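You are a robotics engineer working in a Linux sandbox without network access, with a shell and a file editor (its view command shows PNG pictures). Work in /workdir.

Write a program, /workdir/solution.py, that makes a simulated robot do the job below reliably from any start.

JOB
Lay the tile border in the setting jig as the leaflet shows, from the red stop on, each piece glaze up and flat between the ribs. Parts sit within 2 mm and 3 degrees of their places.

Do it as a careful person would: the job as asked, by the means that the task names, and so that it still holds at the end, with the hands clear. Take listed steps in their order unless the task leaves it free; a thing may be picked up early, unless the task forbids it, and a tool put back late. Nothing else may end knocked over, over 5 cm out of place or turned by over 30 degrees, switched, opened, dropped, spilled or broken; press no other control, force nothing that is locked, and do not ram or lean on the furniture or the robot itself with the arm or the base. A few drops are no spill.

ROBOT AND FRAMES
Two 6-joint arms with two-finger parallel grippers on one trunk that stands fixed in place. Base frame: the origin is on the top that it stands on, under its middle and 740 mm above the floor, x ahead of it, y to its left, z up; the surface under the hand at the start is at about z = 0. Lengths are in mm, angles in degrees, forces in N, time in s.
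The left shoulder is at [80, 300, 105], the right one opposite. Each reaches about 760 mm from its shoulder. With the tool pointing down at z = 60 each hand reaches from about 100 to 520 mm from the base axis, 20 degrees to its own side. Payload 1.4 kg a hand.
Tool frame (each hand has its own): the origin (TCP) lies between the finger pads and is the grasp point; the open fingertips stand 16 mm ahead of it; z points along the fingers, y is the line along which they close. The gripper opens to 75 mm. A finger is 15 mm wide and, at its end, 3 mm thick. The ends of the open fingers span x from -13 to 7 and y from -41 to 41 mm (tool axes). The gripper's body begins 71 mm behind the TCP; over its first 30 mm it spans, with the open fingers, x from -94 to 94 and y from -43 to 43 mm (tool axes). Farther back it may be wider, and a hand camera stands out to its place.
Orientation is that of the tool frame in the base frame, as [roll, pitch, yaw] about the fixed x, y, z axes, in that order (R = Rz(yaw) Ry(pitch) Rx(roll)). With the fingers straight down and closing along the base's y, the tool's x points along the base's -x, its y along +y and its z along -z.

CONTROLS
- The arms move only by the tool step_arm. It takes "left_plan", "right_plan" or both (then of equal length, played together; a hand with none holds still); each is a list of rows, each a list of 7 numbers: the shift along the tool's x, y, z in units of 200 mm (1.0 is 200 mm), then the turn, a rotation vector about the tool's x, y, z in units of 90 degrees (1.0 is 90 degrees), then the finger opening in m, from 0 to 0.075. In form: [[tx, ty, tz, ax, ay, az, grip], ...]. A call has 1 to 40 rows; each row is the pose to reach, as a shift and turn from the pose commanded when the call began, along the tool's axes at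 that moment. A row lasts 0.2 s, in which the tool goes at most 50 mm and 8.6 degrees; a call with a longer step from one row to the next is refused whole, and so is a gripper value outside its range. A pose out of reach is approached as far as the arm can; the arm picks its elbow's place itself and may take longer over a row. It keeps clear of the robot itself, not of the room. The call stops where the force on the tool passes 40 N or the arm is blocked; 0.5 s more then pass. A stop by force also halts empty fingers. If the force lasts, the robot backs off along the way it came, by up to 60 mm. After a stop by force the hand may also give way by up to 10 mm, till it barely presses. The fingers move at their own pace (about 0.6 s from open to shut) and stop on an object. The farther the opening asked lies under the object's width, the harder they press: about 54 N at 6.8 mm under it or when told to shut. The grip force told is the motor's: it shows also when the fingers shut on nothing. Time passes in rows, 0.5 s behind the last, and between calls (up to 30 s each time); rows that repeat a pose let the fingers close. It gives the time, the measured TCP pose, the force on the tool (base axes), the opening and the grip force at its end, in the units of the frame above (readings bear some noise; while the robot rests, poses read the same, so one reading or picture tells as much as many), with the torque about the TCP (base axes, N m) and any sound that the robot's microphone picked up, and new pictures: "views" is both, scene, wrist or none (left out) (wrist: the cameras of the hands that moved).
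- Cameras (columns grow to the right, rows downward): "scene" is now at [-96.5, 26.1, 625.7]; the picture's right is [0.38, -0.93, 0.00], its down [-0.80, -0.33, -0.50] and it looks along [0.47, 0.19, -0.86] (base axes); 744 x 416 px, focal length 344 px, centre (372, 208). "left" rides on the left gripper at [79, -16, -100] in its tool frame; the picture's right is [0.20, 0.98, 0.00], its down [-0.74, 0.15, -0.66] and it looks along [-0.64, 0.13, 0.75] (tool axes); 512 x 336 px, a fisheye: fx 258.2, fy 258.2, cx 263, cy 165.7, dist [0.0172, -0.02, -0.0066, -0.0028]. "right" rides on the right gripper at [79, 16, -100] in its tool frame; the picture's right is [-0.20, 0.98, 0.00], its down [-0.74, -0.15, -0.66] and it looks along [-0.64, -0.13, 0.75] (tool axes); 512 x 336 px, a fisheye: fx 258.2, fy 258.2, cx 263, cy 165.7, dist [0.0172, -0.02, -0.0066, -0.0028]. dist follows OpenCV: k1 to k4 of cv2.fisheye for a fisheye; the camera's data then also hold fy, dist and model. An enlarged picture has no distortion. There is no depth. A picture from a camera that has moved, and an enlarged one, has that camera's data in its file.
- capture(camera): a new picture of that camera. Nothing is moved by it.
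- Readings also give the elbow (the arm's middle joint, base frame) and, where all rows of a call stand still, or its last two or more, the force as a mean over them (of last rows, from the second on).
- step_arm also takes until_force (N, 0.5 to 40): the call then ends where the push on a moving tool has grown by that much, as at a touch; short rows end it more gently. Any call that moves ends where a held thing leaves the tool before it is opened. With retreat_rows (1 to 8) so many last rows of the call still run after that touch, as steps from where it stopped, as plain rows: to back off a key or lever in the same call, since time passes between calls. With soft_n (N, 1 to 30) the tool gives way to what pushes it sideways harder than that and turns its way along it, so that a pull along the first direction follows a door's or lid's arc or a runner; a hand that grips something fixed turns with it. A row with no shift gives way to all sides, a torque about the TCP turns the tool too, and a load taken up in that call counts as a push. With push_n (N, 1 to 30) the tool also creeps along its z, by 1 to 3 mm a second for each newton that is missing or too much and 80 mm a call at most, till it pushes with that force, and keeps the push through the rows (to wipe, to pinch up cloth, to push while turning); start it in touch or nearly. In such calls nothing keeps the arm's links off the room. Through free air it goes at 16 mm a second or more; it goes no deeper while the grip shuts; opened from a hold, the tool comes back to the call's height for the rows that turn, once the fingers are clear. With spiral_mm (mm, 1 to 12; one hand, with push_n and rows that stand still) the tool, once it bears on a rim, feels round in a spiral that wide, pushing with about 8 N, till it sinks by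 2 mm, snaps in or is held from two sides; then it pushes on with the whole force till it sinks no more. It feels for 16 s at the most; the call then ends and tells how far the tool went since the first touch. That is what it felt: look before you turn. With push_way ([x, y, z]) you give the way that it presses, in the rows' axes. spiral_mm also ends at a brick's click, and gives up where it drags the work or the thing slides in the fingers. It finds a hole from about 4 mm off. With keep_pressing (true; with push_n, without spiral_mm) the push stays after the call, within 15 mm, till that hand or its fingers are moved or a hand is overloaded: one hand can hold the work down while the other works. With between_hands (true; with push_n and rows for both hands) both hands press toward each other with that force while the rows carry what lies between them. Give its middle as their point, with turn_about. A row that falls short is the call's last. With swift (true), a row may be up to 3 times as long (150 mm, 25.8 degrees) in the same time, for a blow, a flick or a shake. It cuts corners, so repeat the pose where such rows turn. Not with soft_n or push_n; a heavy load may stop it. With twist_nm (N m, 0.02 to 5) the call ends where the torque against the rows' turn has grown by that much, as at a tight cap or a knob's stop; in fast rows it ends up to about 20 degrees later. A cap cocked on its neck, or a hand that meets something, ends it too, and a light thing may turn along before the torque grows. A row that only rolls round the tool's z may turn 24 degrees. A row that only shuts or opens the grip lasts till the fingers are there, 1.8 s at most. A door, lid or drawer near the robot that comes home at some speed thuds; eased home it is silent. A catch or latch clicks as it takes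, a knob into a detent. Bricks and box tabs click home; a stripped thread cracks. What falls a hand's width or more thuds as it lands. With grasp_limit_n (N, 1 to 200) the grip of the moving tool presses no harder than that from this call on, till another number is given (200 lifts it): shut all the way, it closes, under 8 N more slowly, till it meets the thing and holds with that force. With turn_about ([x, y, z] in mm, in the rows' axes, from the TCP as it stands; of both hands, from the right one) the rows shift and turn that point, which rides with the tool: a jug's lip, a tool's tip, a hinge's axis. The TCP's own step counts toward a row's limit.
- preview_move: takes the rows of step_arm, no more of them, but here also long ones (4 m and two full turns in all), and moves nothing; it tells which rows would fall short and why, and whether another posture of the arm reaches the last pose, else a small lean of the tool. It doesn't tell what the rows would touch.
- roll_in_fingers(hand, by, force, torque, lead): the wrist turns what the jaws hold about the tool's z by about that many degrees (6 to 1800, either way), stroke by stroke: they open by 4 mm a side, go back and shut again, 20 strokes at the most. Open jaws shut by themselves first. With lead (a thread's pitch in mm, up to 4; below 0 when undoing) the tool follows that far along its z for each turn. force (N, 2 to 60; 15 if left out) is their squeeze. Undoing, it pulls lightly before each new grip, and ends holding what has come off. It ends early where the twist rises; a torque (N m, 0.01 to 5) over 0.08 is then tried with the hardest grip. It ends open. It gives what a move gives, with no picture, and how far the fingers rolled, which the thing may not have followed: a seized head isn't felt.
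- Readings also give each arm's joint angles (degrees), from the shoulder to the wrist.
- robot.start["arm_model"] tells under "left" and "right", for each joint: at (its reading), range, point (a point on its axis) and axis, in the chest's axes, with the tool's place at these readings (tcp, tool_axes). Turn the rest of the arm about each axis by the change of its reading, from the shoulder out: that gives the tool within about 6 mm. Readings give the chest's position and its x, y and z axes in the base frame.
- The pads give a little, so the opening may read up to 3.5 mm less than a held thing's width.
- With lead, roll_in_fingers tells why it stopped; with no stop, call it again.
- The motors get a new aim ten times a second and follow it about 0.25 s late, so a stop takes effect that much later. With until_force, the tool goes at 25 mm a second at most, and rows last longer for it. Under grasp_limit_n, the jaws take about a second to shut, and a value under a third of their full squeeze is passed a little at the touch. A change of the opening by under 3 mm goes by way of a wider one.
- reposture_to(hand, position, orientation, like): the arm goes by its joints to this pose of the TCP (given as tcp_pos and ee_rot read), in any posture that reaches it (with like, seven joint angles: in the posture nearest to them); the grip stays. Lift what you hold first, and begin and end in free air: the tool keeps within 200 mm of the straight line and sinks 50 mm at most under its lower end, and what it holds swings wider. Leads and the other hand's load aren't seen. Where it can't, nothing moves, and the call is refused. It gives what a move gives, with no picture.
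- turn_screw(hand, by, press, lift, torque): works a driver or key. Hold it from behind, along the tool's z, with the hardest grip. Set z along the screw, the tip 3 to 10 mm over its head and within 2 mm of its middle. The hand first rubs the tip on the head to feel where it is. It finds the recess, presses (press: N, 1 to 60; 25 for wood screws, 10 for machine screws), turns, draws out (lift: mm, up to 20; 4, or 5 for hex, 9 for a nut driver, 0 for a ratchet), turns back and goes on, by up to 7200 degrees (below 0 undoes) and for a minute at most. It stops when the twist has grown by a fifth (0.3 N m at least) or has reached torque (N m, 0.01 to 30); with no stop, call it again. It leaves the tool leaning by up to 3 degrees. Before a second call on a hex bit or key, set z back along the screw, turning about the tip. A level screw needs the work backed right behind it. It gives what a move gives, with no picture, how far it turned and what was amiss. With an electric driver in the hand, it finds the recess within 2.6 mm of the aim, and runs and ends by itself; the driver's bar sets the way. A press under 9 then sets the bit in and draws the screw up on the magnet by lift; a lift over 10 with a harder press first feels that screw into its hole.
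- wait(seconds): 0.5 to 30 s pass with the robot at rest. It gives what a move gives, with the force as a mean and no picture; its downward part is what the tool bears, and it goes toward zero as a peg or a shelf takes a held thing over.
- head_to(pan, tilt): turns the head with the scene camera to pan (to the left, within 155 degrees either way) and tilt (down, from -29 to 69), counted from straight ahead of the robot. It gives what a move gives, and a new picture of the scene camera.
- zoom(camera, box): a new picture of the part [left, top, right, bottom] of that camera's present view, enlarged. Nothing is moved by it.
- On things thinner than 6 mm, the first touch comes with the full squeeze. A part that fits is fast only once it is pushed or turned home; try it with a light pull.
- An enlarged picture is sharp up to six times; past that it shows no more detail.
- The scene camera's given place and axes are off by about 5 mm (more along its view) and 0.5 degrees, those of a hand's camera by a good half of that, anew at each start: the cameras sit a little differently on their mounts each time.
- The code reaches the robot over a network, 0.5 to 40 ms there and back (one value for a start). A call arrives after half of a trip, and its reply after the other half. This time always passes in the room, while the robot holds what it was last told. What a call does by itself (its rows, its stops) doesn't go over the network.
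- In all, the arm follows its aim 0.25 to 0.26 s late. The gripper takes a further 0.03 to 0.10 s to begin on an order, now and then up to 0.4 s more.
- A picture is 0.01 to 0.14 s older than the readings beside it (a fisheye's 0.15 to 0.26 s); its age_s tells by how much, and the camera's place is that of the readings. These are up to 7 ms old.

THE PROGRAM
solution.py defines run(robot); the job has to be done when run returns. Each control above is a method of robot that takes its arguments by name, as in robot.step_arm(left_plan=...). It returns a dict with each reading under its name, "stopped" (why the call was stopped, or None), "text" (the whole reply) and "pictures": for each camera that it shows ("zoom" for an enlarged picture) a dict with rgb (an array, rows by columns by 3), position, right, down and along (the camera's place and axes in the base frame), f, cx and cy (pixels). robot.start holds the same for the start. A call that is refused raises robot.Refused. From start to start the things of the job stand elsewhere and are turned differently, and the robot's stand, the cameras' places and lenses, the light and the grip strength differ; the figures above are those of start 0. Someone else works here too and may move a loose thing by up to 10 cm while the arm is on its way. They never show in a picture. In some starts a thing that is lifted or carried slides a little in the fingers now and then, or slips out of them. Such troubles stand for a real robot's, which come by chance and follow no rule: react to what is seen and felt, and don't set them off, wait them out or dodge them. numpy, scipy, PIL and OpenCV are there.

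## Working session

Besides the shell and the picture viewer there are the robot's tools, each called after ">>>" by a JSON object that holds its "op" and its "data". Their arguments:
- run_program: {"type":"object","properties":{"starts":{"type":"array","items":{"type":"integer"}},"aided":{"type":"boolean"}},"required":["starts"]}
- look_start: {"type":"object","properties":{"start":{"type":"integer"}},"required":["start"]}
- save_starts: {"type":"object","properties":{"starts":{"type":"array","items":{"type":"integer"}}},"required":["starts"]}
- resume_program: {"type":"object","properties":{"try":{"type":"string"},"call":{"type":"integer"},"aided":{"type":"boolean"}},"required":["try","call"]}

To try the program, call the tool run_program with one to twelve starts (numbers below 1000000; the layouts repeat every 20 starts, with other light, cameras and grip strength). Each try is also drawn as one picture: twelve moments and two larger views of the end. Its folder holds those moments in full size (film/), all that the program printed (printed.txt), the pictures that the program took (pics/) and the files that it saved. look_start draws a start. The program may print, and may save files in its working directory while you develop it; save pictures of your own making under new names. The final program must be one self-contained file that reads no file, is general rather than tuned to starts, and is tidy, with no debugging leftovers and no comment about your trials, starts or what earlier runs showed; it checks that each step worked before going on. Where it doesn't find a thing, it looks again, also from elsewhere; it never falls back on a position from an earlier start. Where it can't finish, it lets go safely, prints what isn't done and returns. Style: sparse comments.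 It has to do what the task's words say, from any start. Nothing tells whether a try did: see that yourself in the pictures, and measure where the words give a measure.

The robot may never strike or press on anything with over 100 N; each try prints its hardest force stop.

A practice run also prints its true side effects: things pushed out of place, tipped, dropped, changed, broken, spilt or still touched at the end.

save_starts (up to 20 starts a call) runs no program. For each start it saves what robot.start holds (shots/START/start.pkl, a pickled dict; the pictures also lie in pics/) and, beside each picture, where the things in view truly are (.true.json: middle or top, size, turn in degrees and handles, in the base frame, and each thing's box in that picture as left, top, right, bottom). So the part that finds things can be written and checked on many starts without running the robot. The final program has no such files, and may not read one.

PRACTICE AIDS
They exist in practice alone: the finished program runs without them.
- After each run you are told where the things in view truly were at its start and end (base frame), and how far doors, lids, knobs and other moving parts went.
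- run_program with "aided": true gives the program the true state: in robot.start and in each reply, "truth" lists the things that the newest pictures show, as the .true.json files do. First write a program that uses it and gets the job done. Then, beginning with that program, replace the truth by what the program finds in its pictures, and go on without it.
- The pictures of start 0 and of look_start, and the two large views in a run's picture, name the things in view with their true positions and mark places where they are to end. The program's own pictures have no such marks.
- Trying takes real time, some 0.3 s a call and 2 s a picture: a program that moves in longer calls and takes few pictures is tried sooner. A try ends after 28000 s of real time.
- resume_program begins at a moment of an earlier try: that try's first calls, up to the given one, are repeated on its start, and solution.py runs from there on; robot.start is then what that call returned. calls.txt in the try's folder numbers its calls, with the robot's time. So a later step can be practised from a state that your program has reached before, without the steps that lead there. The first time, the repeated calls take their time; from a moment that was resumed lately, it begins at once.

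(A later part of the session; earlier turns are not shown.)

>>> {"op": "run_program", "data": {"starts": [5,6,7,8,10,11,13,15,16,17,18,19], "aided": true}}

```text
start 5: the program ran to its end; ended at 1183 s after 684 calls; force stops 0; side effects: none; picture: runs/020_start5/film.png
truly, at the start (base frame, mm): setting jig middle [326.0, 185.0, 16.0], turned 44.0 degrees; blue narrow tile middle [212.0, 486.0, 10.0], turned -86.0 degrees; white square tile middle [313.0, 610.0, 10.0], turned -179.0 degrees; orange narrow tile middle [425.0, -50.0, 10.0], turned -88.0 degrees; green square tile middle [210.0, 586.0, 10.0], turned -84.0 degrees; orange narrow tile middle [408.0, 481.0, 10.0], turned -170.0 degrees; white square tile middle [225.0, -53.0, 10.0], turned -93.0 degrees; blue narrow tile middle [355.0, -50.0, 10.0], turned -86.0 degrees; green square tile middle [307.0, 493.0, 10.0], turned -90.0 degrees; black pencil liner middle [325.0, -127.0, 15.0], turned 0.0 degrees; black pencil liner middle [340.0, -309.0, 11.0], turned -158.0 degrees; grey tile tray middle [306.0, 543.0, 7.0], turned -89.0 degrees; grey trim tray middle [325.0, -115.0, 7.0], turned -90.0 degrees; grey square tile middle [400.0, 590.0, 10.0], turned -92.0 degrees; red t-shirt middle [620.0, -181.0, 34.0]; white narrow tile middle [291.0, -55.0, 10.0], turned 0.0 degrees
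truly, at the end (base frame, mm): setting jig middle [326.0, 185.0, 16.0], turned 44.0 degrees; blue narrow tile middle [224.0, 86.0, 28.0], turned 43.0 degrees; white square tile middle [364.0, 221.0, 28.0], turned 134.0 degrees; orange narrow tile middle [335.0, 195.0, 28.0], turned 44.0 degrees; green square tile middle [419.0, 275.0, 28.0], turned -136.0 degrees; orange narrow tile middle [280.0, 141.0, 28.0], turned 44.0 degrees; white square tile middle [251.0, 113.0, 28.0], turned 134.0 degrees; blue narrow tile middle [392.0, 249.0, 28.0], turned 44.0 degrees; green square tile middle [307.0, 167.0, 28.0], turned 43.0 degrees; black pencil liner middle [351.0, 159.0, 33.0], turned 44.0 degrees; black pencil liner middle [301.0, 210.0, 33.0], turned 44.0 degrees
Looking again: the black liner does not go into its place.
The border is laid.

start 6: the program ran to its end; ended at 980 s after 508 calls; force stops 0; side effects: none; picture: runs/020_start6/film.png
truly, at the start (base frame, mm): setting jig middle [370.0, -280.0, 16.0], turned 167.0 degrees; blue narrow tile middle [249.0, 36.0, 10.0], turned -90.0 degrees; white square tile middle [333.0, 156.0, 10.0], turned 49.0 degrees; orange narrow tile middle [449.0, -476.0, 10.0], turned 20.0 degrees; green square tile middle [254.0, 136.0, 10.0], turned -88.0 degrees; orange narrow tile middle [424.0, 23.0, 10.0], turned 33.0 degrees; white square tile middle [260.0, -493.0, 10.0], turned -88.0 degrees; blue narrow tile middle [389.0, -477.0, 10.0], turned -81.0 degrees; green square tile middle [334.0, 31.0, 10.0], turned 0.0 degrees; black pencil liner middle [367.0, -557.0, 15.0], turned 5.0 degrees; black pencil liner middle [372.0, -611.0, 15.0], turned 5.0 degrees; grey square tile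 middle [443.0, 127.0, 10.0], turned -96.0 degrees; white narrow tile middle [326.0, -489.0, 10.0], turned 5.0 degrees; grey trim tray middle [366.0, -545.0, 7.0], turned -85.0 degrees; grey tile tray middle [346.0, 86.0, 7.0], turned -93.0 degrees; yellow t-shirt middle [660.0, 151.0, 34.0]
truly, at the end (base frame, mm): setting jig middle [370.0, -280.0, 16.0], turned 167.0 degrees; blue narrow tile middle [509.0, -312.0, 28.0], turned 167.0 degrees; white square tile middle [319.0, -268.0, 28.0], turned -13.0 degrees; orange narrow tile middle [433.0, -294.0, 28.0], turned -12.0 degrees; green square tile middle [244.0, -251.0, 28.0], turned 77.0 degrees; orange narrow tile middle [357.0, -278.0, 28.0], turned -13.0 degrees; white square tile middle [471.0, -302.0, 28.0], turned -13.0 degrees; blue narrow tile middle [281.0, -260.0, 28.0], turned -13.0 degrees; green square tile middle [395.0, -286.0, 28.0], turned -103.0 degrees; black pencil liner middle [378.0, -245.0, 33.0], turned -13.0 degrees; black pencil liner middle [370.0, -589.0, 12.0], turned 5.0 degrees
Looking again: the left arm could not be calibrated.
Looking again: the black liner is not in the fingers.
Looking again: the black liner is not where it was.
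Looking again: the black liner did not come between the fingers.
Looking again: the black liner is not where it was.
Looking again: the fingers met something beside the black liner.
Looking again: the fingers met something beside the black liner.
Looking again: the black liner is not where it was.
Not laid: pieces 10 (black liner).

start 7: the program ran to its end; ended at 759 s after 427 calls; force stops 0; side effects: none; picture: runs/020_start7/film.png
truly, at the start (base frame, mm): setting jig middle [320.0, 210.0, 16.0], turned -90.0 degrees; blue narrow tile middle [239.0, 530.0, 10.0], turned 95.0 degrees; white square tile middle [331.0, 631.0, 10.0], turned -21.0 degrees; orange narrow tile middle [433.0, -23.0, 10.0], turned -47.0 degrees; green square tile middle [248.0, 624.0, 10.0], turned -85.0 degrees; orange narrow tile middle [438.0, 523.0, 10.0], turned -92.0 degrees; white square tile middle [229.0, -50.0, 10.0], turned -91.0 degrees; blue narrow tile middle [359.0, -44.0, 10.0], turned -84.0 degrees; green square tile middle [343.0, 528.0, 10.0], turned -91.0 degrees; black pencil liner middle [331.0, -121.0, 15.0], turned 2.0 degrees; black pencil liner middle [289.0, -305.0, 11.0], turned 14.0 degrees; grey trim tray middle [331.0, -109.0, 7.0], turned -88.0 degrees; tile border leaflet middle [620.0, 200.0, 133.0], turned -93.0 degrees; red t-shirt middle [620.0, -181.0, 34.0]; white narrow tile middle [295.0, -50.0, 10.0], turned 2.0 degrees; grey tile tray middle [343.0, 578.0, 7.0], turned -90.0 degrees
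truly, at the end (base frame, mm): setting jig middle [320.0, 210.0, 16.0], turned -90.0 degrees; blue narrow tile middle [320.0, 352.0, 28.0], turned 90.0 degrees; white square tile middle [320.0, 158.0, 28.0], turned 90.0 degrees; orange narrow tile middle [320.0, 197.0, 28.0], turned -91.0 degrees; green square tile middle [320.0, 80.0, 28.0], turned 180.0 degrees; orange narrow tile middle [320.0, 275.0, 28.0], turned -90.0 degrees; white square tile middle [320.0, 313.0, 28.0], turned 0.0 degrees; blue narrow tile middle [320.0, 120.0, 28.0], turned -90.0 degrees; green square tile middle [320.0, 236.0, 28.0], turned -90.0 degrees; black pencil liner middle [285.0, 210.0, 33.0], turned 90.0 degrees; black pencil liner middle [289.0, -305.0, 11.0], turned 14.0 degrees
Looking again: no black liner is in sight and in reach.
Looking again: no black liner is in sight and in reach.
Looking again: no black liner is in sight and in reach.
Looking again: no black liner is in sight and in reach.
Looking again: no black liner is in sight and in reach.
Looking again: no black liner is in sight and in reach.
Looking again: no black liner is in sight and in reach.
Not laid: pieces 10 (black liner).

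start 8: the program ran to its end; ended at 1103 s after 560 calls; force stops 0; side effects: none; picture: runs/020_start8/film.png
truly, at the start (base frame, mm): setting jig middle [381.0, 171.0, 16.0], turned 105.0 degrees; blue narrow tile middle [281.0, 472.0, 10.0], turned -86.0 degrees; white square tile middle [371.0, 562.0, 10.0], turned 21.0 degrees; orange narrow tile middle [497.0, -82.0, 10.0], turned -91.0 degrees; green square tile middle [279.0, 572.0, 10.0], turned -84.0 degrees; orange narrow tile middle [471.0, 475.0, 10.0], turned -91.0 degrees; white square tile middle [278.0, -89.0, 10.0], turned -91.0 degrees; blue narrow tile middle [394.0, -79.0, 10.0], turned 18.0 degrees; green square tile middle [376.0, 478.0, 10.0], turned -90.0 degrees; black pencil liner middle [380.0, -160.0, 15.0], turned 2.0 degrees; black pencil liner middle [382.0, -214.0, 15.0], turned 2.0 degrees; grey trim tray middle [380.0, -148.0, 7.0], turned -88.0 degrees; grey tile tray middle [375.0, 528.0, 7.0], turned -89.0 degrees; white narrow tile middle [344.0, -89.0, 10.0], turned 2.0 degrees; red t-shirt middle [670.0, -231.0, 34.0]; grey square tile middle [469.0, 575.0, 10.0], turned -92.0 degrees
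truly, at the end (base frame, mm): setting jig middle [381.0, 171.0, 16.0], turned 105.0 degrees; blue narrow tile middle [418.0, 34.0, 28.0], turned 105.0 degrees; white square tile middle [408.0, 71.0, 28.0], turned -75.0 degrees; orange narrow tile middle [377.0, 184.0, 28.0], turned -75.0 degrees; green square tile middle [388.0, 146.0, 28.0], turned -165.0 degrees; orange narrow tile middle [398.0, 109.0, 28.0], turned -74.0 degrees; white square tile middle [367.0, 221.0, 28.0], turned -75.0 degrees; blue narrow tile middle [357.0, 259.0, 28.0], turned 105.0 degrees; green square tile middle [347.0, 297.0, 28.0], turned 105.0 degrees; black pencil liner middle [415.0, 181.0, 33.0], turned 105.0 degrees; black pencil liner middle [347.0, 162.0, 33.0], turned 105.0 degrees
Looking again: there is no clear way for the hand.
The border is laid.

start 10: the program ran to its end; ended at 1848 s after 933 calls; force stops 0; side effects: none; picture: runs/020_start10/film.png
truly, at the start (base frame, mm): setting jig middle [387.0, 175.0, 16.0], turned 70.0 degrees; blue narrow tile middle [251.0, 471.0, 10.0], turned -86.0 degrees; white square tile middle [349.0, 594.0, 10.0], turned 84.0 degrees; orange narrow tile middle [470.0, -83.0, 10.0], turned 164.0 degrees; green square tile middle [248.0, 571.0, 10.0], turned -84.0 degrees; orange narrow tile middle [441.0, 475.0, 10.0], turned -91.0 degrees; white square tile middle [268.0, -83.0, 10.0], turned -98.0 degrees; blue narrow tile middle [398.0, -92.0, 10.0], turned -91.0 degrees; green square tile middle [359.0, 452.0, 10.0], turned -31.0 degrees; black pencil liner middle [361.0, -166.0, 15.0], turned -5.0 degrees; black pencil liner middle [356.0, -220.0, 15.0], turned -5.0 degrees; grey trim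 tray middle [362.0, -154.0, 7.0], turned -95.0 degrees; grey tile tray middle [345.0, 528.0, 7.0], turned -89.0 degrees; white narrow tile middle [334.0, -91.0, 10.0], turned -5.0 degrees; red t-shirt middle [670.0, -231.0, 34.0]; grey square tile middle [438.0, 575.0, 10.0], turned -92.0 degrees
truly, at the end (base frame, mm): setting jig middle [387.0, 175.0, 16.0], turned 70.0 degrees; blue narrow tile middle [339.0, 41.0, 28.0], turned 70.0 degrees; white square tile middle [352.0, 78.0, 28.0], turned -110.0 degrees; orange narrow tile middle [392.0, 188.0, 28.0], turned -110.0 degrees; green square tile middle [378.0, 151.0, 28.0], turned 160.0 degrees; orange narrow tile middle [365.0, 114.0, 28.0], turned 69.0 degrees; white square tile middle [405.0, 224.0, 28.0], turned -110.0 degrees; blue narrow tile middle [418.0, 260.0, 28.0], turned 71.0 degrees; green square tile middle [432.0, 297.0, 28.0], turned -110.0 degrees; black pencil liner middle [168.0, 174.0, 11.0], turned -120.0 degrees; black pencil liner middle [420.0, 163.0, 33.0], turned 70.0 degrees
Looking again: the black liner cannot be made out in the fingers.
Looking again: the black liner cannot be made out in the fingers.
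Looking again: the black liner cannot be made out in the fingers.
Looking again: the black liner cannot be made out in the fingers.
Looking again: the black liner cannot be made out in the fingers.
Looking again: the black liner cannot be made out in the fingers.
Looking again: the black liner cannot be made out in the fingers.
Not laid: pieces 10 (black liner).

start 11: the program ran to its end; ended at 1621 s after 835 calls; force stops 0; side effects: none; picture: runs/020_start11/film.png
truly, at the start (base frame, mm): setting jig middle [370.0, 160.0, 16.0], turned -90.0 degrees; blue narrow tile middle [267.0, 436.0, 10.0], turned -93.0 degrees; white square tile middle [364.0, 544.0, 10.0], turned 46.0 degrees; orange narrow tile middle [475.0, -99.0, 10.0], turned -89.0 degrees; green square tile middle [277.0, 536.0, 10.0], turned -91.0 degrees; orange narrow tile middle [456.0, 417.0, 10.0], turned -98.0 degrees; white square tile middle [275.0, -98.0, 10.0], turned -94.0 degrees; blue narrow tile middle [405.0, -98.0, 10.0], turned -87.0 degrees; green square tile middle [362.0, 432.0, 10.0], turned -97.0 degrees; black pencil liner middle [374.0, -174.0, 15.0], turned -1.0 degrees; black pencil liner middle [372.0, -228.0, 15.0], turned -1.0 degrees; grey trim tray middle [374.0, -162.0, 7.0], turned -91.0 degrees; white narrow tile middle [341.0, -101.0, 10.0], turned -1.0 degrees; grey tile tray middle [367.0, 481.0, 7.0], turned -96.0 degrees; red t-shirt middle [670.0, -231.0, 34.0]; grey square tile middle [466.0, 516.0, 10.0], turned -99.0 degrees
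truly, at the end (base frame, mm): setting jig middle [370.0, 160.0, 16.0], turned -90.0 degrees; blue narrow tile middle [370.0, 302.0, 28.0], turned -90.0 degrees; white square tile middle [370.0, 263.0, 28.0], turned 0.0 degrees; orange narrow tile middle [370.0, 147.0, 28.0], turned 91.0 degrees; green square tile middle [370.0, 186.0, 28.0], turned 0.0 degrees; orange narrow tile middle [370.0, 224.0, 28.0], turned 90.0 degrees; white square tile middle [370.0, 108.0, 28.0], turned -90.0 degrees; blue narrow tile middle [370.0, 69.0, 28.0], turned -90.0 degrees; green square tile middle [370.0, 30.0, 28.0], turned 180.0 degrees; black pencil liner middle [406.0, 160.0, 33.0], turned 90.0 degrees; black pencil liner middle [335.0, 160.0, 33.0], turned 90.0 degrees
Looking again: the orange narrow does not go into its place.
Looking again: the liner is not in its place.
Looking again: the black liner is not where it was.
Looking again: the black liner is not where it was.
The border is laid.

start 13: the program ran to its end; ended at 706 s after 408 calls; force stops 0; side effects: none; picture: runs/020_start13/film.png
truly, at the start (base frame, mm): setting jig middle [270.0, 210.0, 16.0], turned -90.0 degrees; blue narrow tile middle [183.0, 498.0, 10.0], turned -86.0 degrees; white square tile middle [276.0, 600.0, 10.0], turned -93.0 degrees; orange narrow tile middle [375.0, -50.0, 10.0], turned -88.0 degrees; green square tile middle [181.0, 598.0, 10.0], turned -84.0 degrees; orange narrow tile middle [373.0, 501.0, 10.0], turned -91.0 degrees; white square tile middle [175.0, -53.0, 10.0], turned -93.0 degrees; blue narrow tile middle [305.0, -50.0, 10.0], turned -86.0 degrees; green square tile middle [278.0, 505.0, 10.0], turned -90.0 degrees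; black pencil liner middle [275.0, -127.0, 15.0], turned 0.0 degrees; black pencil liner middle [275.0, -181.0, 15.0], turned 0.0 degrees; tile border leaflet middle [572.0, 211.0, 133.0], turned -94.0 degrees; red t-shirt middle [570.0, -181.0, 34.0]; grey trim tray middle [275.0, -115.0, 7.0], turned -90.0 degrees; grey tile tray middle [277.0, 555.0, 7.0], turned -89.0 degrees; white narrow tile middle [241.0, -55.0, 10.0], turned 0.0 degrees
truly, at the end (base frame, mm): setting jig middle [270.0, 210.0, 16.0], turned -90.0 degrees; blue narrow tile middle [270.0, 352.0, 28.0], turned -90.0 degrees; white square tile middle [270.0, 158.0, 28.0], turned -180.0 degrees; orange narrow tile middle [270.0, 197.0, 28.0], turned -90.0 degrees; green square tile middle [270.0, 80.0, 28.0], turned -180.0 degrees; orange narrow tile middle [270.0, 274.0, 28.0], turned -90.0 degrees; white square tile middle [270.0, 313.0, 28.0], turned 0.0 degrees; blue narrow tile middle [270.0, 119.0, 28.0], turned -91.0 degrees; green square tile middle [270.0, 236.0, 28.0], turned -90.0 degrees; black pencil liner middle [234.0, 210.0, 35.0], turned 90.0 degrees; black pencil liner middle [306.0, 210.0, 33.0], turned 90.0 degrees
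The border is laid.

start 15: the program ran to its end; ended at 1332 s after 668 calls; force stops 0; side effects: none; picture: runs/020_start15/film.png
truly, at the start (base frame, mm): setting jig middle [370.0, 160.0, 16.0], turned -90.0 degrees; blue narrow tile middle [245.0, 448.0, 10.0], turned -149.0 degrees; white square tile middle [329.0, 562.0, 10.0], turned -119.0 degrees; orange narrow tile middle [457.0, -82.0, 10.0], turned -84.0 degrees; green square tile middle [251.0, 557.0, 10.0], turned -80.0 degrees; orange narrow tile middle [449.0, 474.0, 10.0], turned -87.0 degrees; white square tile middle [261.0, -116.0, 10.0], turned -116.0 degrees; blue narrow tile middle [387.0, -86.0, 10.0], turned -82.0 degrees; green square tile middle [354.0, 471.0, 10.0], turned -86.0 degrees; black pencil liner middle [362.0, -165.0, 15.0], turned 4.0 degrees; black pencil liner middle [365.0, -259.0, 15.0], turned 3.0 degrees; grey trim tray middle [361.0, -153.0, 7.0], turned -86.0 degrees; grey tile tray middle [350.0, 520.0, 7.0], turned -85.0 degrees; white narrow tile middle [324.0, -96.0, 10.0], turned 4.0 degrees; grey square tile middle [441.0, 573.0, 10.0], turned -88.0 degrees; red t-shirt middle [670.0, -231.0, 34.0]
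truly, at the end (base frame, mm): setting jig middle [370.0, 160.0, 16.0], turned -90.0 degrees; blue narrow tile middle [370.0, 302.0, 28.0], turned -90.0 degrees; white square tile middle [370.0, 264.0, 28.0], turned 180.0 degrees; orange narrow tile middle [370.0, 147.0, 28.0], turned 90.0 degrees; green square tile middle [370.0, 185.0, 28.0], turned -90.0 degrees; orange narrow tile middle [370.0, 224.0, 28.0], turned 90.0 degrees; white square tile middle [370.0, 108.0, 28.0], turned 180.0 degrees; blue narrow tile middle [370.0, 69.0, 28.0], turned -90.0 degrees; green square tile middle [370.0, 30.0, 28.0], turned 180.0 degrees; black pencil liner middle [405.0, 160.0, 33.0], turned 90.0 degrees; black pencil liner middle [335.0, 160.0, 33.0], turned 90.0 degrees
Looking again: the white square is not in the fingers.
Looking again: the white square is not where it was.
Looking again: the fingers met something beside the black liner.
The border is laid.

start 16: the program ran to its end; ended at 1559 s after 799 calls; force stops 0; side effects: none; picture: runs/020_start16/film.png
truly, at the start (base frame, mm): setting jig middle [320.0, 210.0, 16.0], turned -90.0 degrees; blue narrow tile middle [224.0, 509.0, 10.0], turned -92.0 degrees; white square tile middle [338.0, 620.0, 10.0], turned -131.0 degrees; orange narrow tile middle [425.0, -50.0, 10.0], turned -88.0 degrees; green square tile middle [216.0, 616.0, 10.0], turned -139.0 degrees; orange narrow tile middle [413.0, 491.0, 10.0], turned -97.0 degrees; white square tile middle [225.0, -53.0, 10.0], turned -93.0 degrees; blue narrow tile middle [355.0, -50.0, 10.0], turned -86.0 degrees; green square tile middle [309.0, 498.0, 10.0], turned -73.0 degrees; black pencil liner middle [325.0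, -127.0, 15.0], turned 0.0 degrees; black pencil liner middle [325.0, -181.0, 15.0], turned 0.0 degrees; grey trim tray middle [325.0, -115.0, 7.0], turned -90.0 degrees; tile border leaflet middle [637.0, 205.0, 133.0], turned -91.0 degrees; red t-shirt middle [620.0, -181.0, 34.0]; white narrow tile middle [291.0, -55.0, 10.0], turned 0.0 degrees; grey tile tray middle [323.0, 555.0, 7.0], turned -95.0 degrees
truly, at the end (base frame, mm): setting jig middle [320.0, 210.0, 16.0], turned -90.0 degrees; blue narrow tile middle [320.0, 352.0, 28.0], turned -90.0 degrees; white square tile middle [320.0, 157.0, 28.0], turned 180.0 degrees; orange narrow tile middle [320.0, 197.0, 28.0], turned -89.0 degrees; green square tile middle [320.0, 80.0, 28.0], turned 90.0 degrees; orange narrow tile middle [320.0, 275.0, 28.0], turned -90.0 degrees; white square tile middle [320.0, 314.0, 28.0], turned 0.0 degrees; blue narrow tile middle [320.0, 119.0, 28.0], turned -90.0 degrees; green square tile middle [320.0, 235.0, 28.0], turned -90.0 degrees; black pencil liner middle [285.0, 210.0, 33.0], turned -90.0 degrees; black pencil liner middle [356.0, 210.0, 33.0], turned 90.0 degrees
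Looking again: the green square is not in the fingers.
Looking again: the liner is not in its place.
Looking again: the black liner is not where it was.
Looking again: the fingers met something beside the black liner.
Looking again: the black liner is not in the fingers.
Looking again: the fingers met something beside the black liner.
Looking again: the fingers met something beside the black liner.
The border is laid.

start 17: the program ran to its end; ended at 886 s after 465 calls; force stops 0; side effects: none; picture: runs/020_start17/film.png
truly, at the start (base frame, mm): setting jig middle [306.0, 195.0, 16.0], turned -2.0 degrees; blue narrow tile middle [204.0, 506.0, 10.0], turned -94.0 degrees; white square tile middle [302.0, 574.0, 10.0], turned -95.0 degrees; orange narrow tile middle [425.0, -50.0, 10.0], turned -88.0 degrees; green square tile middle [216.0, 605.0, 10.0], turned -92.0 degrees; orange narrow tile middle [393.0, 482.0, 10.0], turned -99.0 degrees; white square tile middle [225.0, -53.0, 10.0], turned -93.0 degrees; blue narrow tile middle [360.0, -32.0, 10.0], turned 40.0 degrees; green square tile middle [299.0, 499.0, 10.0], turned -98.0 degrees; black pencil liner middle [325.0, -127.0, 15.0], turned 0.0 degrees; black pencil liner middle [327.0, -277.0, 11.0], turned 5.0 degrees; grey tile tray middle [305.0, 549.0, 7.0], turned -97.0 degrees; grey trim tray middle [325.0, -115.0, 7.0], turned -90.0 degrees; grey square tile middle [405.0, 582.0, 10.0], turned -100.0 degrees; red t-shirt middle [620.0, -181.0, 34.0]; white narrow tile middle [291.0, -55.0, 10.0], turned 0.0 degrees
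truly, at the end (base frame, mm): setting jig middle [306.0, 195.0, 16.0], turned -2.0 degrees; blue narrow tile middle [164.0, 201.0, 28.0], turned 178.0 degrees; white square tile middle [202.0, 199.0, 28.0], turned -92.0 degrees; orange narrow tile middle [319.0, 194.0, 28.0], turned -3.0 degrees; green square tile middle [436.0, 190.0, 28.0], turned 178.0 degrees; orange narrow tile middle [241.0, 198.0, 28.0], turned 178.0 degrees; white square tile middle [358.0, 193.0, 28.0], turned -2.0 degrees; blue narrow tile middle [397.0, 191.0, 28.0], turned 178.0 degrees; green square tile middle [280.0, 196.0, 28.0], turned -92.0 degrees; black pencil liner middle [217.0, 79.0, 11.0], turned 0.0 degrees; black pencil liner middle [327.0, -277.0, 11.0], turned 5.0 degrees
Looking again: the black liner is not where it was.
Looking again: the black liner cannot be made out in the fingers.
Looking again: no black liner is in sight and in reach.
Looking again: the black liner is not where it was.
Looking again: no black liner is in sight and in reach.
Looking again: no black liner is in sight and in reach.
Looking again: no black liner is in sight and in reach.
Not laid: pieces 9 (black liner), 10 (black liner).

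start 18: the program ran to its end; ended at 1772 s after 877 calls; force stops 0; side effects: none; picture: runs/020_start18/film.png
truly, at the start (base frame, mm): setting jig middle [370.0, 160.0, 16.0], turned -90.0 degrees; blue narrow tile middle [243.0, 462.0, 10.0], turned 168.0 degrees; white square tile middle [335.0, 570.0, 10.0], turned -85.0 degrees; orange narrow tile middle [470.0, -89.0, 10.0], turned -88.0 degrees; green square tile middle [241.0, 555.0, 10.0], turned -76.0 degrees; orange narrow tile middle [447.0, 507.0, 10.0], turned 171.0 degrees; white square tile middle [270.0, -93.0, 10.0], turned -93.0 degrees; blue narrow tile middle [400.0, -89.0, 10.0], turned -86.0 degrees; green square tile middle [351.0, 477.0, 10.0], turned -82.0 degrees; black pencil liner middle [371.0, -167.0, 15.0], turned 0.0 degrees; black pencil liner middle [371.0, -221.0, 15.0], turned 0.0 degrees; grey trim tray middle [370.0, -155.0, 7.0], turned -90.0 degrees; grey tile tray middle [343.0, 526.0, 7.0], turned -81.0 degrees; white narrow tile middle [336.0, -95.0, 10.0], turned 0.0 degrees; grey square tile middle [429.0, 586.0, 10.0], turned -84.0 degrees; red t-shirt middle [670.0, -231.0, 34.0]
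truly, at the end (base frame, mm): setting jig middle [370.0, 160.0, 16.0], turned -90.0 degrees; blue narrow tile middle [370.0, 302.0, 28.0], turned -90.0 degrees; white square tile middle [370.0, 263.0, 28.0], turned -90.0 degrees; orange narrow tile middle [370.0, 147.0, 28.0], turned 90.0 degrees; green square tile middle [370.0, 186.0, 28.0], turned -90.0 degrees; orange narrow tile middle [370.0, 224.0, 28.0], turned -90.0 degrees; white square tile middle [370.0, 108.0, 28.0], turned -90.0 degrees; blue narrow tile middle [370.0, 69.0, 28.0], turned -90.0 degrees; green square tile middle [370.0, 30.0, 28.0], turned 180.0 degrees; black pencil liner middle [175.0, -29.0, 11.0], turned -121.0 degrees; black pencil liner middle [144.0, 206.0, 11.0], turned -121.0 degrees
Looking again: the orange narrow does not go into its place.
Looking again: the liner is not in its place.
Looking again: the black liner cannot be made out in the fingers.
Looking again: the black liner is not in the fingers.
Looking again: the black liner is not where it was.
Looking again: the black liner is not where it was.
Looking again: the fingers met something beside the black liner.
Not laid: pieces 9 (black liner), 10 (black liner).

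start 19: the program ran to its end; ended at 1244 s after 615 calls; force stops 0; side effects: none; picture: runs/020_start19/film.png
truly, at the start (base frame, mm): setting jig middle [326.0, 82.0, 16.0], turned -1.0 degrees; blue narrow tile middle [198.0, 395.0, 10.0], turned -96.0 degrees; white square tile middle [307.0, 480.0, 10.0], turned -103.0 degrees; orange narrow tile middle [429.0, -118.0, 10.0], turned -85.0 degrees; green square tile middle [213.0, 494.0, 10.0], turned -94.0 degrees; orange narrow tile middle [385.0, 382.0, 10.0], turned 52.0 degrees; white square tile middle [229.0, -132.0, 10.0], turned -90.0 degrees; blue narrow tile middle [359.0, -122.0, 10.0], turned -83.0 degrees; green square tile middle [308.0, 401.0, 10.0], turned 37.0 degrees; black pencil liner middle [333.0, -201.0, 15.0], turned 3.0 degrees; black pencil liner middle [313.0, -409.0, 11.0], turned -20.0 degrees; grey trim tray middle [333.0, -189.0, 7.0], turned -87.0 degrees; grey square tile middle [401.0, 466.0, 10.0], turned -102.0 degrees; grey tile tray middle [300.0, 435.0, 7.0], turned -99.0 degrees; white narrow tile middle [295.0, -131.0, 10.0], turned 3.0 degrees; red t-shirt middle [620.0, -281.0, 34.0]
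truly, at the end (base frame, mm): setting jig middle [326.0, 82.0, 16.0], turned -1.0 degrees; blue narrow tile middle [417.0, 80.0, 28.0], turned 179.0 degrees; white square tile middle [379.0, 81.0, 28.0], turned 179.0 degrees; orange narrow tile middle [340.0, 82.0, 28.0], turned 179.0 degrees; green square tile middle [456.0, 79.0, 28.0], turned 178.0 degrees; orange narrow tile middle [261.0, 84.0, 28.0], turned -1.0 degrees; white square tile middle [223.0, 84.0, 28.0], turned 89.0 degrees; blue narrow tile middle [184.0, 85.0, 28.0], turned -1.0 degrees; green square tile middle [300.0, 83.0, 28.0], turned 89.0 degrees; black pencil liner middle [326.0, 46.0, 33.0], turned -1.0 degrees; black pencil liner middle [267.0, -19.0, 11.0], turned 0.0 degrees
Looking again: the black liner is not where it was.
Looking again: the black liner is not where it was.
Looking again: the black liner is not where it was.
Looking again: the black liner is not where it was.
Looking again: the black liner is not where it was.
Looking again: the black liner is out of reach.
Looking again: the black liner is not where it was.
Not laid: pieces 10 (black liner).
```

```bash
cd /workdir && for s in 5 13 8; do echo "=== $s"; awk '/LAID 7/{f=1} f' runs/020_start$s/dbg.txt | grep -E "TROUBLE|PICK|PUT|STOPPED|TEXT|INSERT|EXAMINE|FEEL|LOCATE|RETRIEVE|ODD|SLID|LAID|inspect" | cut -c1-230; done
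```

```text
=== 5
[625] LAID 7 [  0.18   0.73   0.     0.     0.   -89.91] TRUE green square tile [-0.48  0.14] z[22.0, 34.0] tilt 0
[625] PICK call 357 left black liner [ 328.03 -122.68    4.  ] spin 180 tilt 16
[657]   inspect [-0.45 -0.93 32.8  -0.65 -0.28 -0.19] tips 11.7  [ 3.6  0.4 -0.7 -0.1 -0.8  0.2] TRUE black pencil liner [-1.47 -2.11] z[47.0, 78.0] tilt 2
[663]   inspect [-6.02  0.36 20.04  0.07  1.95  0.25] tips 11.7  [ 3.7  0.5 -0.7 -0.1 -0.9  0.2] TRUE black pencil liner [-7.15 -0.79] z[28.0, 71.0] tilt 4
[680]   INSERT False [ 2.01  0.6   2.78 -0.59  0.32 -0.05]
[684]   inspect [ 6.47 -0.62 21.67 -0.31 -3.36 -0.01] tips 12.2 SLID [ 3.4  0.5 -1.  -0.1 -2.3  0.1] TRUE black pencil liner [ 5.6  -1.98] z[35.0, 69.0] tilt 2
[696]   INSERT False [ 0.44  0.34  2.55  0.07 -0.98  0.18]
[698]   inspect [-7.09  0.03 19.66  0.28  2.44 -0.04] tips 12.0 SLID [ 3.1  0.4 -0.9 -0.  -2.   0.1] TRUE black pencil liner [-7.15 -0.79] z[31.0, 70.0] tilt 3
[712]   INSERT False [ 0.96 -0.11  2.15  0.1   0.64  0.  ]
[714]   inspect [ 5.98  0.71 18.93  0.13 -1.65 -0.24] tips 11.6  [ 1.9  0.3 -0.5 -0.1 -1.6 -0.3] TRUE black pencil liner [ 6.99 -0.55] z[32.0, 69.0] tilt 3
[734]   INSERT False [-0.79  0.37  2.75  0.03 -1.2   0.01]
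[737]   inspect [-5.71 -0.25 19.12  0.11  1.69  0.17] tips 11.9  [ 3.2  0.4 -0.8 -0.1 -1.6  0.1] TRUE black pencil liner [-6.43 -1.49] z[30.0, 68.0] tilt 3
[755]   INSERT False [ 1.92 -1.47  8.95 -0.64  0.65  0.02]
[759]   inspect [ 5.94  0.58 19.28  0.05 -2.47 -0.13] tips 11.8 SLID [ 2.2  0.3 -0.7 -0.1 -2.2 -0.2] TRUE black pencil liner [ 6.99 -0.55] z[32.0, 68.0] tilt 2
[773]   INSERT False [ 1.36 -1.35  9.15 -0.7  -2.03  0.35]
[773] TROUBLE the black liner does not go into its place call 477 pic 77
[773] PUT call 477 [ 327.99 -126.15    5.6 ]
[818] RETRIEVE call 503 right black liner [ 327.84 -126.17    4.  ]
[855]   LOCATE [ 324.61 -126.67    9.56   -0.48    2.74  179.91] rough [ 327.84 -126.17    4.  ] TRUE black pencil liner [325.0, -131.0, 15.0] yaw 0.0 tilt 0 z [4.0, 26.0]
[877] PUT call 523 [125.  80.   0.]
[899] PICK call 535 left black liner [124.94  80.34   0.  ] spin 0 tilt 0
[952]   inspect [-2.61 -1.99 32.15 -0.54 -1.51 -0.06] tips 10.9 SLID [-6.   0.1  0.1 -0.1 -0.7  0. ] TRUE black pencil liner [2.01 1.49] z[52.0, 80.0] tilt 1
[957]   inspect [-6.9  -1.14 20.3  -0.34  1.87 -0.01] tips 10.9 SLID [-5.8  0.1  0.1 -0.  -0.6 -0. ] TRUE black pencil liner [6.27 0.15] z[37.0, 70.0] tilt 2
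[967]   INSERT True [-0.57  0.15  2.62  0.17  1.14  0.14]
[978]   EXAMINE [ 0.   -0.44  2.58  0.57 -0.13  0.11] [0.74 3.02] TRUE black pencil liner [-0.08 -0.67] z[22.0, 44.0] tilt 0
[990]   FEEL ends [-1.44 -1.31] TRUE black pencil liner [-0.08 -0.67] z[22.0, 44.0] tilt 0
[990] LAID 8 [  -0.      0.44    0.     -0.     -0.   -179.89] TRUE black pencil liner [-0.08 -0.67] z[22.0, 44.0] tilt 0
[1005] PICK call 599 right black liner [ 337.   -302.82    0.  ] spin 0 tilt 8
[1040] PUT call 609 [125.  80.   0.]
[1064] PICK call 621 left black liner [124.89  79.65   0.  ] spin 180 tilt 0
[1123]   inspect [-2.84  0.36 32.77 -0.33  0.27 -0.27] tips 11.0  [-1.9 -0.3  0.   0.2 -0.1  0.1] TRUE black pencil liner [-6.27 -0.15] z[54.0, 80.0] tilt 1
[1127]   inspect [-0.13 -0.07 20.19 -0.43  2.83  0.05] tips 11.3 SLID [ 5.7 -0.2 -0.3 -0.   0.8 -0.1] TRUE black pencil liner [-2.03 -0.07] z[38.0, 72.0] tilt 2
[1141]   INSERT True [-1.3  -0.31  0.03 -0.12  0.99  0.06]
[1152]   EXAMINE [-0.    0.15 -0.72  0.54 -0.91  0.1 ] [0.41 1.79] TRUE black pencil liner [-0.62 -0.05] z[22.0, 44.0] tilt 0
[1169]   FEEL ends [-1.97 -1.68] TRUE black pencil liner [-0.62 -0.05] z[22.0, 44.0] tilt 0
[1169] LAID 9 [   0.     -0.15    0.     -0.     -0.   -179.91] TRUE black pencil liner [-0.62 -0.05] z[22.0, 44.0] tilt 0
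=== 13
[540] LAID 7 [-0.18  0.2   0.    0.    0.   -0.03] TRUE green square tile [0.1 0. ] z[22.0, 34.0] tilt 0
[540] PICK call 309 left black liner [ 274.46 -128.34    4.  ] spin 0 tilt 8
[574]   inspect [ 0.95  4.37 34.81  0.71 -0.8  -0.2 ] tips 9.2  [-5.2  0.   0.5 -0.   0.4  0. ] TRUE black pencil liner [2.  4.4] z[54.0, 81.0] tilt 1
[579]   inspect [-5.61  1.42 20.42  0.32  1.76  0.17] tips 9.2  [-5.2 -0.   0.5  0.   0.4 -0. ] TRUE black pencil liner [-4.   1.4] z[38.0, 68.0] tilt 2
[591]   INSERT True [-0.81  0.62  4.41  0.34  1.08  0.13]
[603]   EXAMINE [-0.    0.52 -3.18 -0.95  1.11  0.29] [ 1.27 -0.06] TRUE black pencil liner [ 0.  -0.6] z[22.0, 47.0] tilt 15
[617]   FEEL ends [1.51 1.38] TRUE black pencil liner [ 0.  -0.6] z[22.0, 47.0] tilt 15
[617] LAID 8 [-0.    0.52  0.    0.    0.    0.28] TRUE black pencil liner [ 0.  -0.6] z[22.0, 47.0] tilt 15
[617] PICK call 356 left black liner [ 274.56 -181.84    4.  ] spin 0 tilt 24
[650]   inspect [-1.32  5.73 36.02  1.74 -0.77 -0.42] tips 9.8 SLID [-6.7 -0.1  0.1  0.  -0.  -0.1] TRUE black pencil liner [0.  6.6] z[55.0, 80.0] tilt 2
[658]   inspect [-7.08 -0.76 19.56 -0.24  2.2  -0.  ] tips 10.0 SLID [-6.3 -0.2 -0.1  0.   0.1 -0.1] TRUE black pencil liner [-6.   0.6] z[33.0, 68.0] tilt 2
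[666]   INSERT True [ 0.15 -0.74  3.39  0.15  1.18 -0.11]
[679]   EXAMINE [ 0.   -0.94  1.5   1.25  0.12 -0.48] [2.24 2.  ] TRUE black pencil liner [0.  0.6] z[22.0, 44.0] tilt 0
[693]   FEEL ends [-0.77 -0.77] TRUE black pencil liner [0.  0.6] z[22.0, 44.0] tilt 0
[693] LAID 9 [ 0.   -0.94  0.    0.    0.   -0.48] TRUE black pencil liner [0.  0.6] z[22.0, 44.0] tilt 0
=== 8
[671] LAID 7 [ 0.54  0.03  0.    0.    0.   89.68] TRUE green square tile [0.61 0.23] z[22.0, 34.0] tilt 0
[671] PICK call 357 left black liner [ 373.22 -153.94    4.  ] spin 180 tilt 24
[703] TROUBLE there is no clear way for the hand call 375 pic 65
[703] PUT call 375 [ 373.41 -163.09    5.11]
[767] RETRIEVE call 398 right black liner [ 373.75 -156.38    4.  ]
[803]   LOCATE [ 370.27 -159.56    7.7    -2.12   -0.05    2.31] rough [ 373.75 -156.38    4.  ] TRUE black pencil liner [381.0, -163.0, 15.0] yaw 2.0 tilt 0 z [4.0, 26.0]
[822] PUT call 414 [140.  20.   0.]
[842] PICK call 426 left black liner [140.    20.05   0.  ] spin 180 tilt 8
[893]   inspect [ 2.78  3.88 34.72 -0.09 -0.06 -0.47] tips 9.2  [ 4.5  0.1  0.9  0.  -0.1  0. ] TRUE black pencil liner [1.64 2.87] z[56.0, 79.0] tilt 0
[896]   inspect [-5.69 -0.08 22.52 -0.12  1.6   0.28] tips 8.7  [ 4.7  0.1  1.4 -0.  -0.1  0. ] TRUE black pencil liner [-6.68 -1.12] z[40.0, 70.0] tilt 2
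[910]   INSERT True [ 2.46 -0.19  4.22 -0.02  1.07  0.17]
[921]   EXAMINE [-0.    0.76  3.09 -1.67  0.39 -0.12] [1.11 4.38] TRUE black pencil liner [ 0.86 -0.03] z[22.0, 44.0] tilt 0
[934]   FEEL ends [-1.29 -0.82] TRUE black pencil liner [ 0.86 -0.03] z[22.0, 44.0] tilt 0
[934] LAID 8 [-0.    0.76  0.    0.    0.   -0.13] TRUE black pencil liner [ 0.86 -0.03] z[22.0, 44.0] tilt 0
[946] PICK call 486 right black liner [ 375.69 -206.83    4.  ] spin 0 tilt 8
[984] PUT call 497 [140.  20.   0.]
[1006] PICK call 509 left black liner [140.29  20.7    0.  ] spin 180 tilt 0
[1053]   inspect [-2.51  2.52 36.45  0.05  0.25 -0.17] tips 8.5  [-0.1  0.   2.  -0.   0.  -0. ] TRUE black pencil liner [-4.46  2.03] z[57.0, 81.0] tilt 0
[1059]   inspect [-7.44 -0.11 18.65  0.13  1.93  0.05] tips 9.5  [-0.5  0.   1.   0.  -0.3 -0. ] TRUE black pencil liner [-8.14 -0.09] z[35.0, 68.0] tilt 2
[1068]   INSERT True [ 1.38  0.34  3.48 -0.05  1.27  0.14]
[1080]   EXAMINE [ 0.   -0.23 -0.54 -0.29 -0.84  0.05] [0.38 1.77] TRUE black pencil liner [ 0.11 -0.23] z[22.0, 44.0] tilt 0
[1093]   FEEL ends [-1.54 -1.13] TRUE black pencil liner [ 0.11 -0.23] z[22.0, 44.0] tilt 0
[1093] LAID 9 [ 0.   -0.23  0.    0.    0.    0.06] TRUE black pencil liner [ 0.11 -0.23] z[22.0, 44.0] tilt 0
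```

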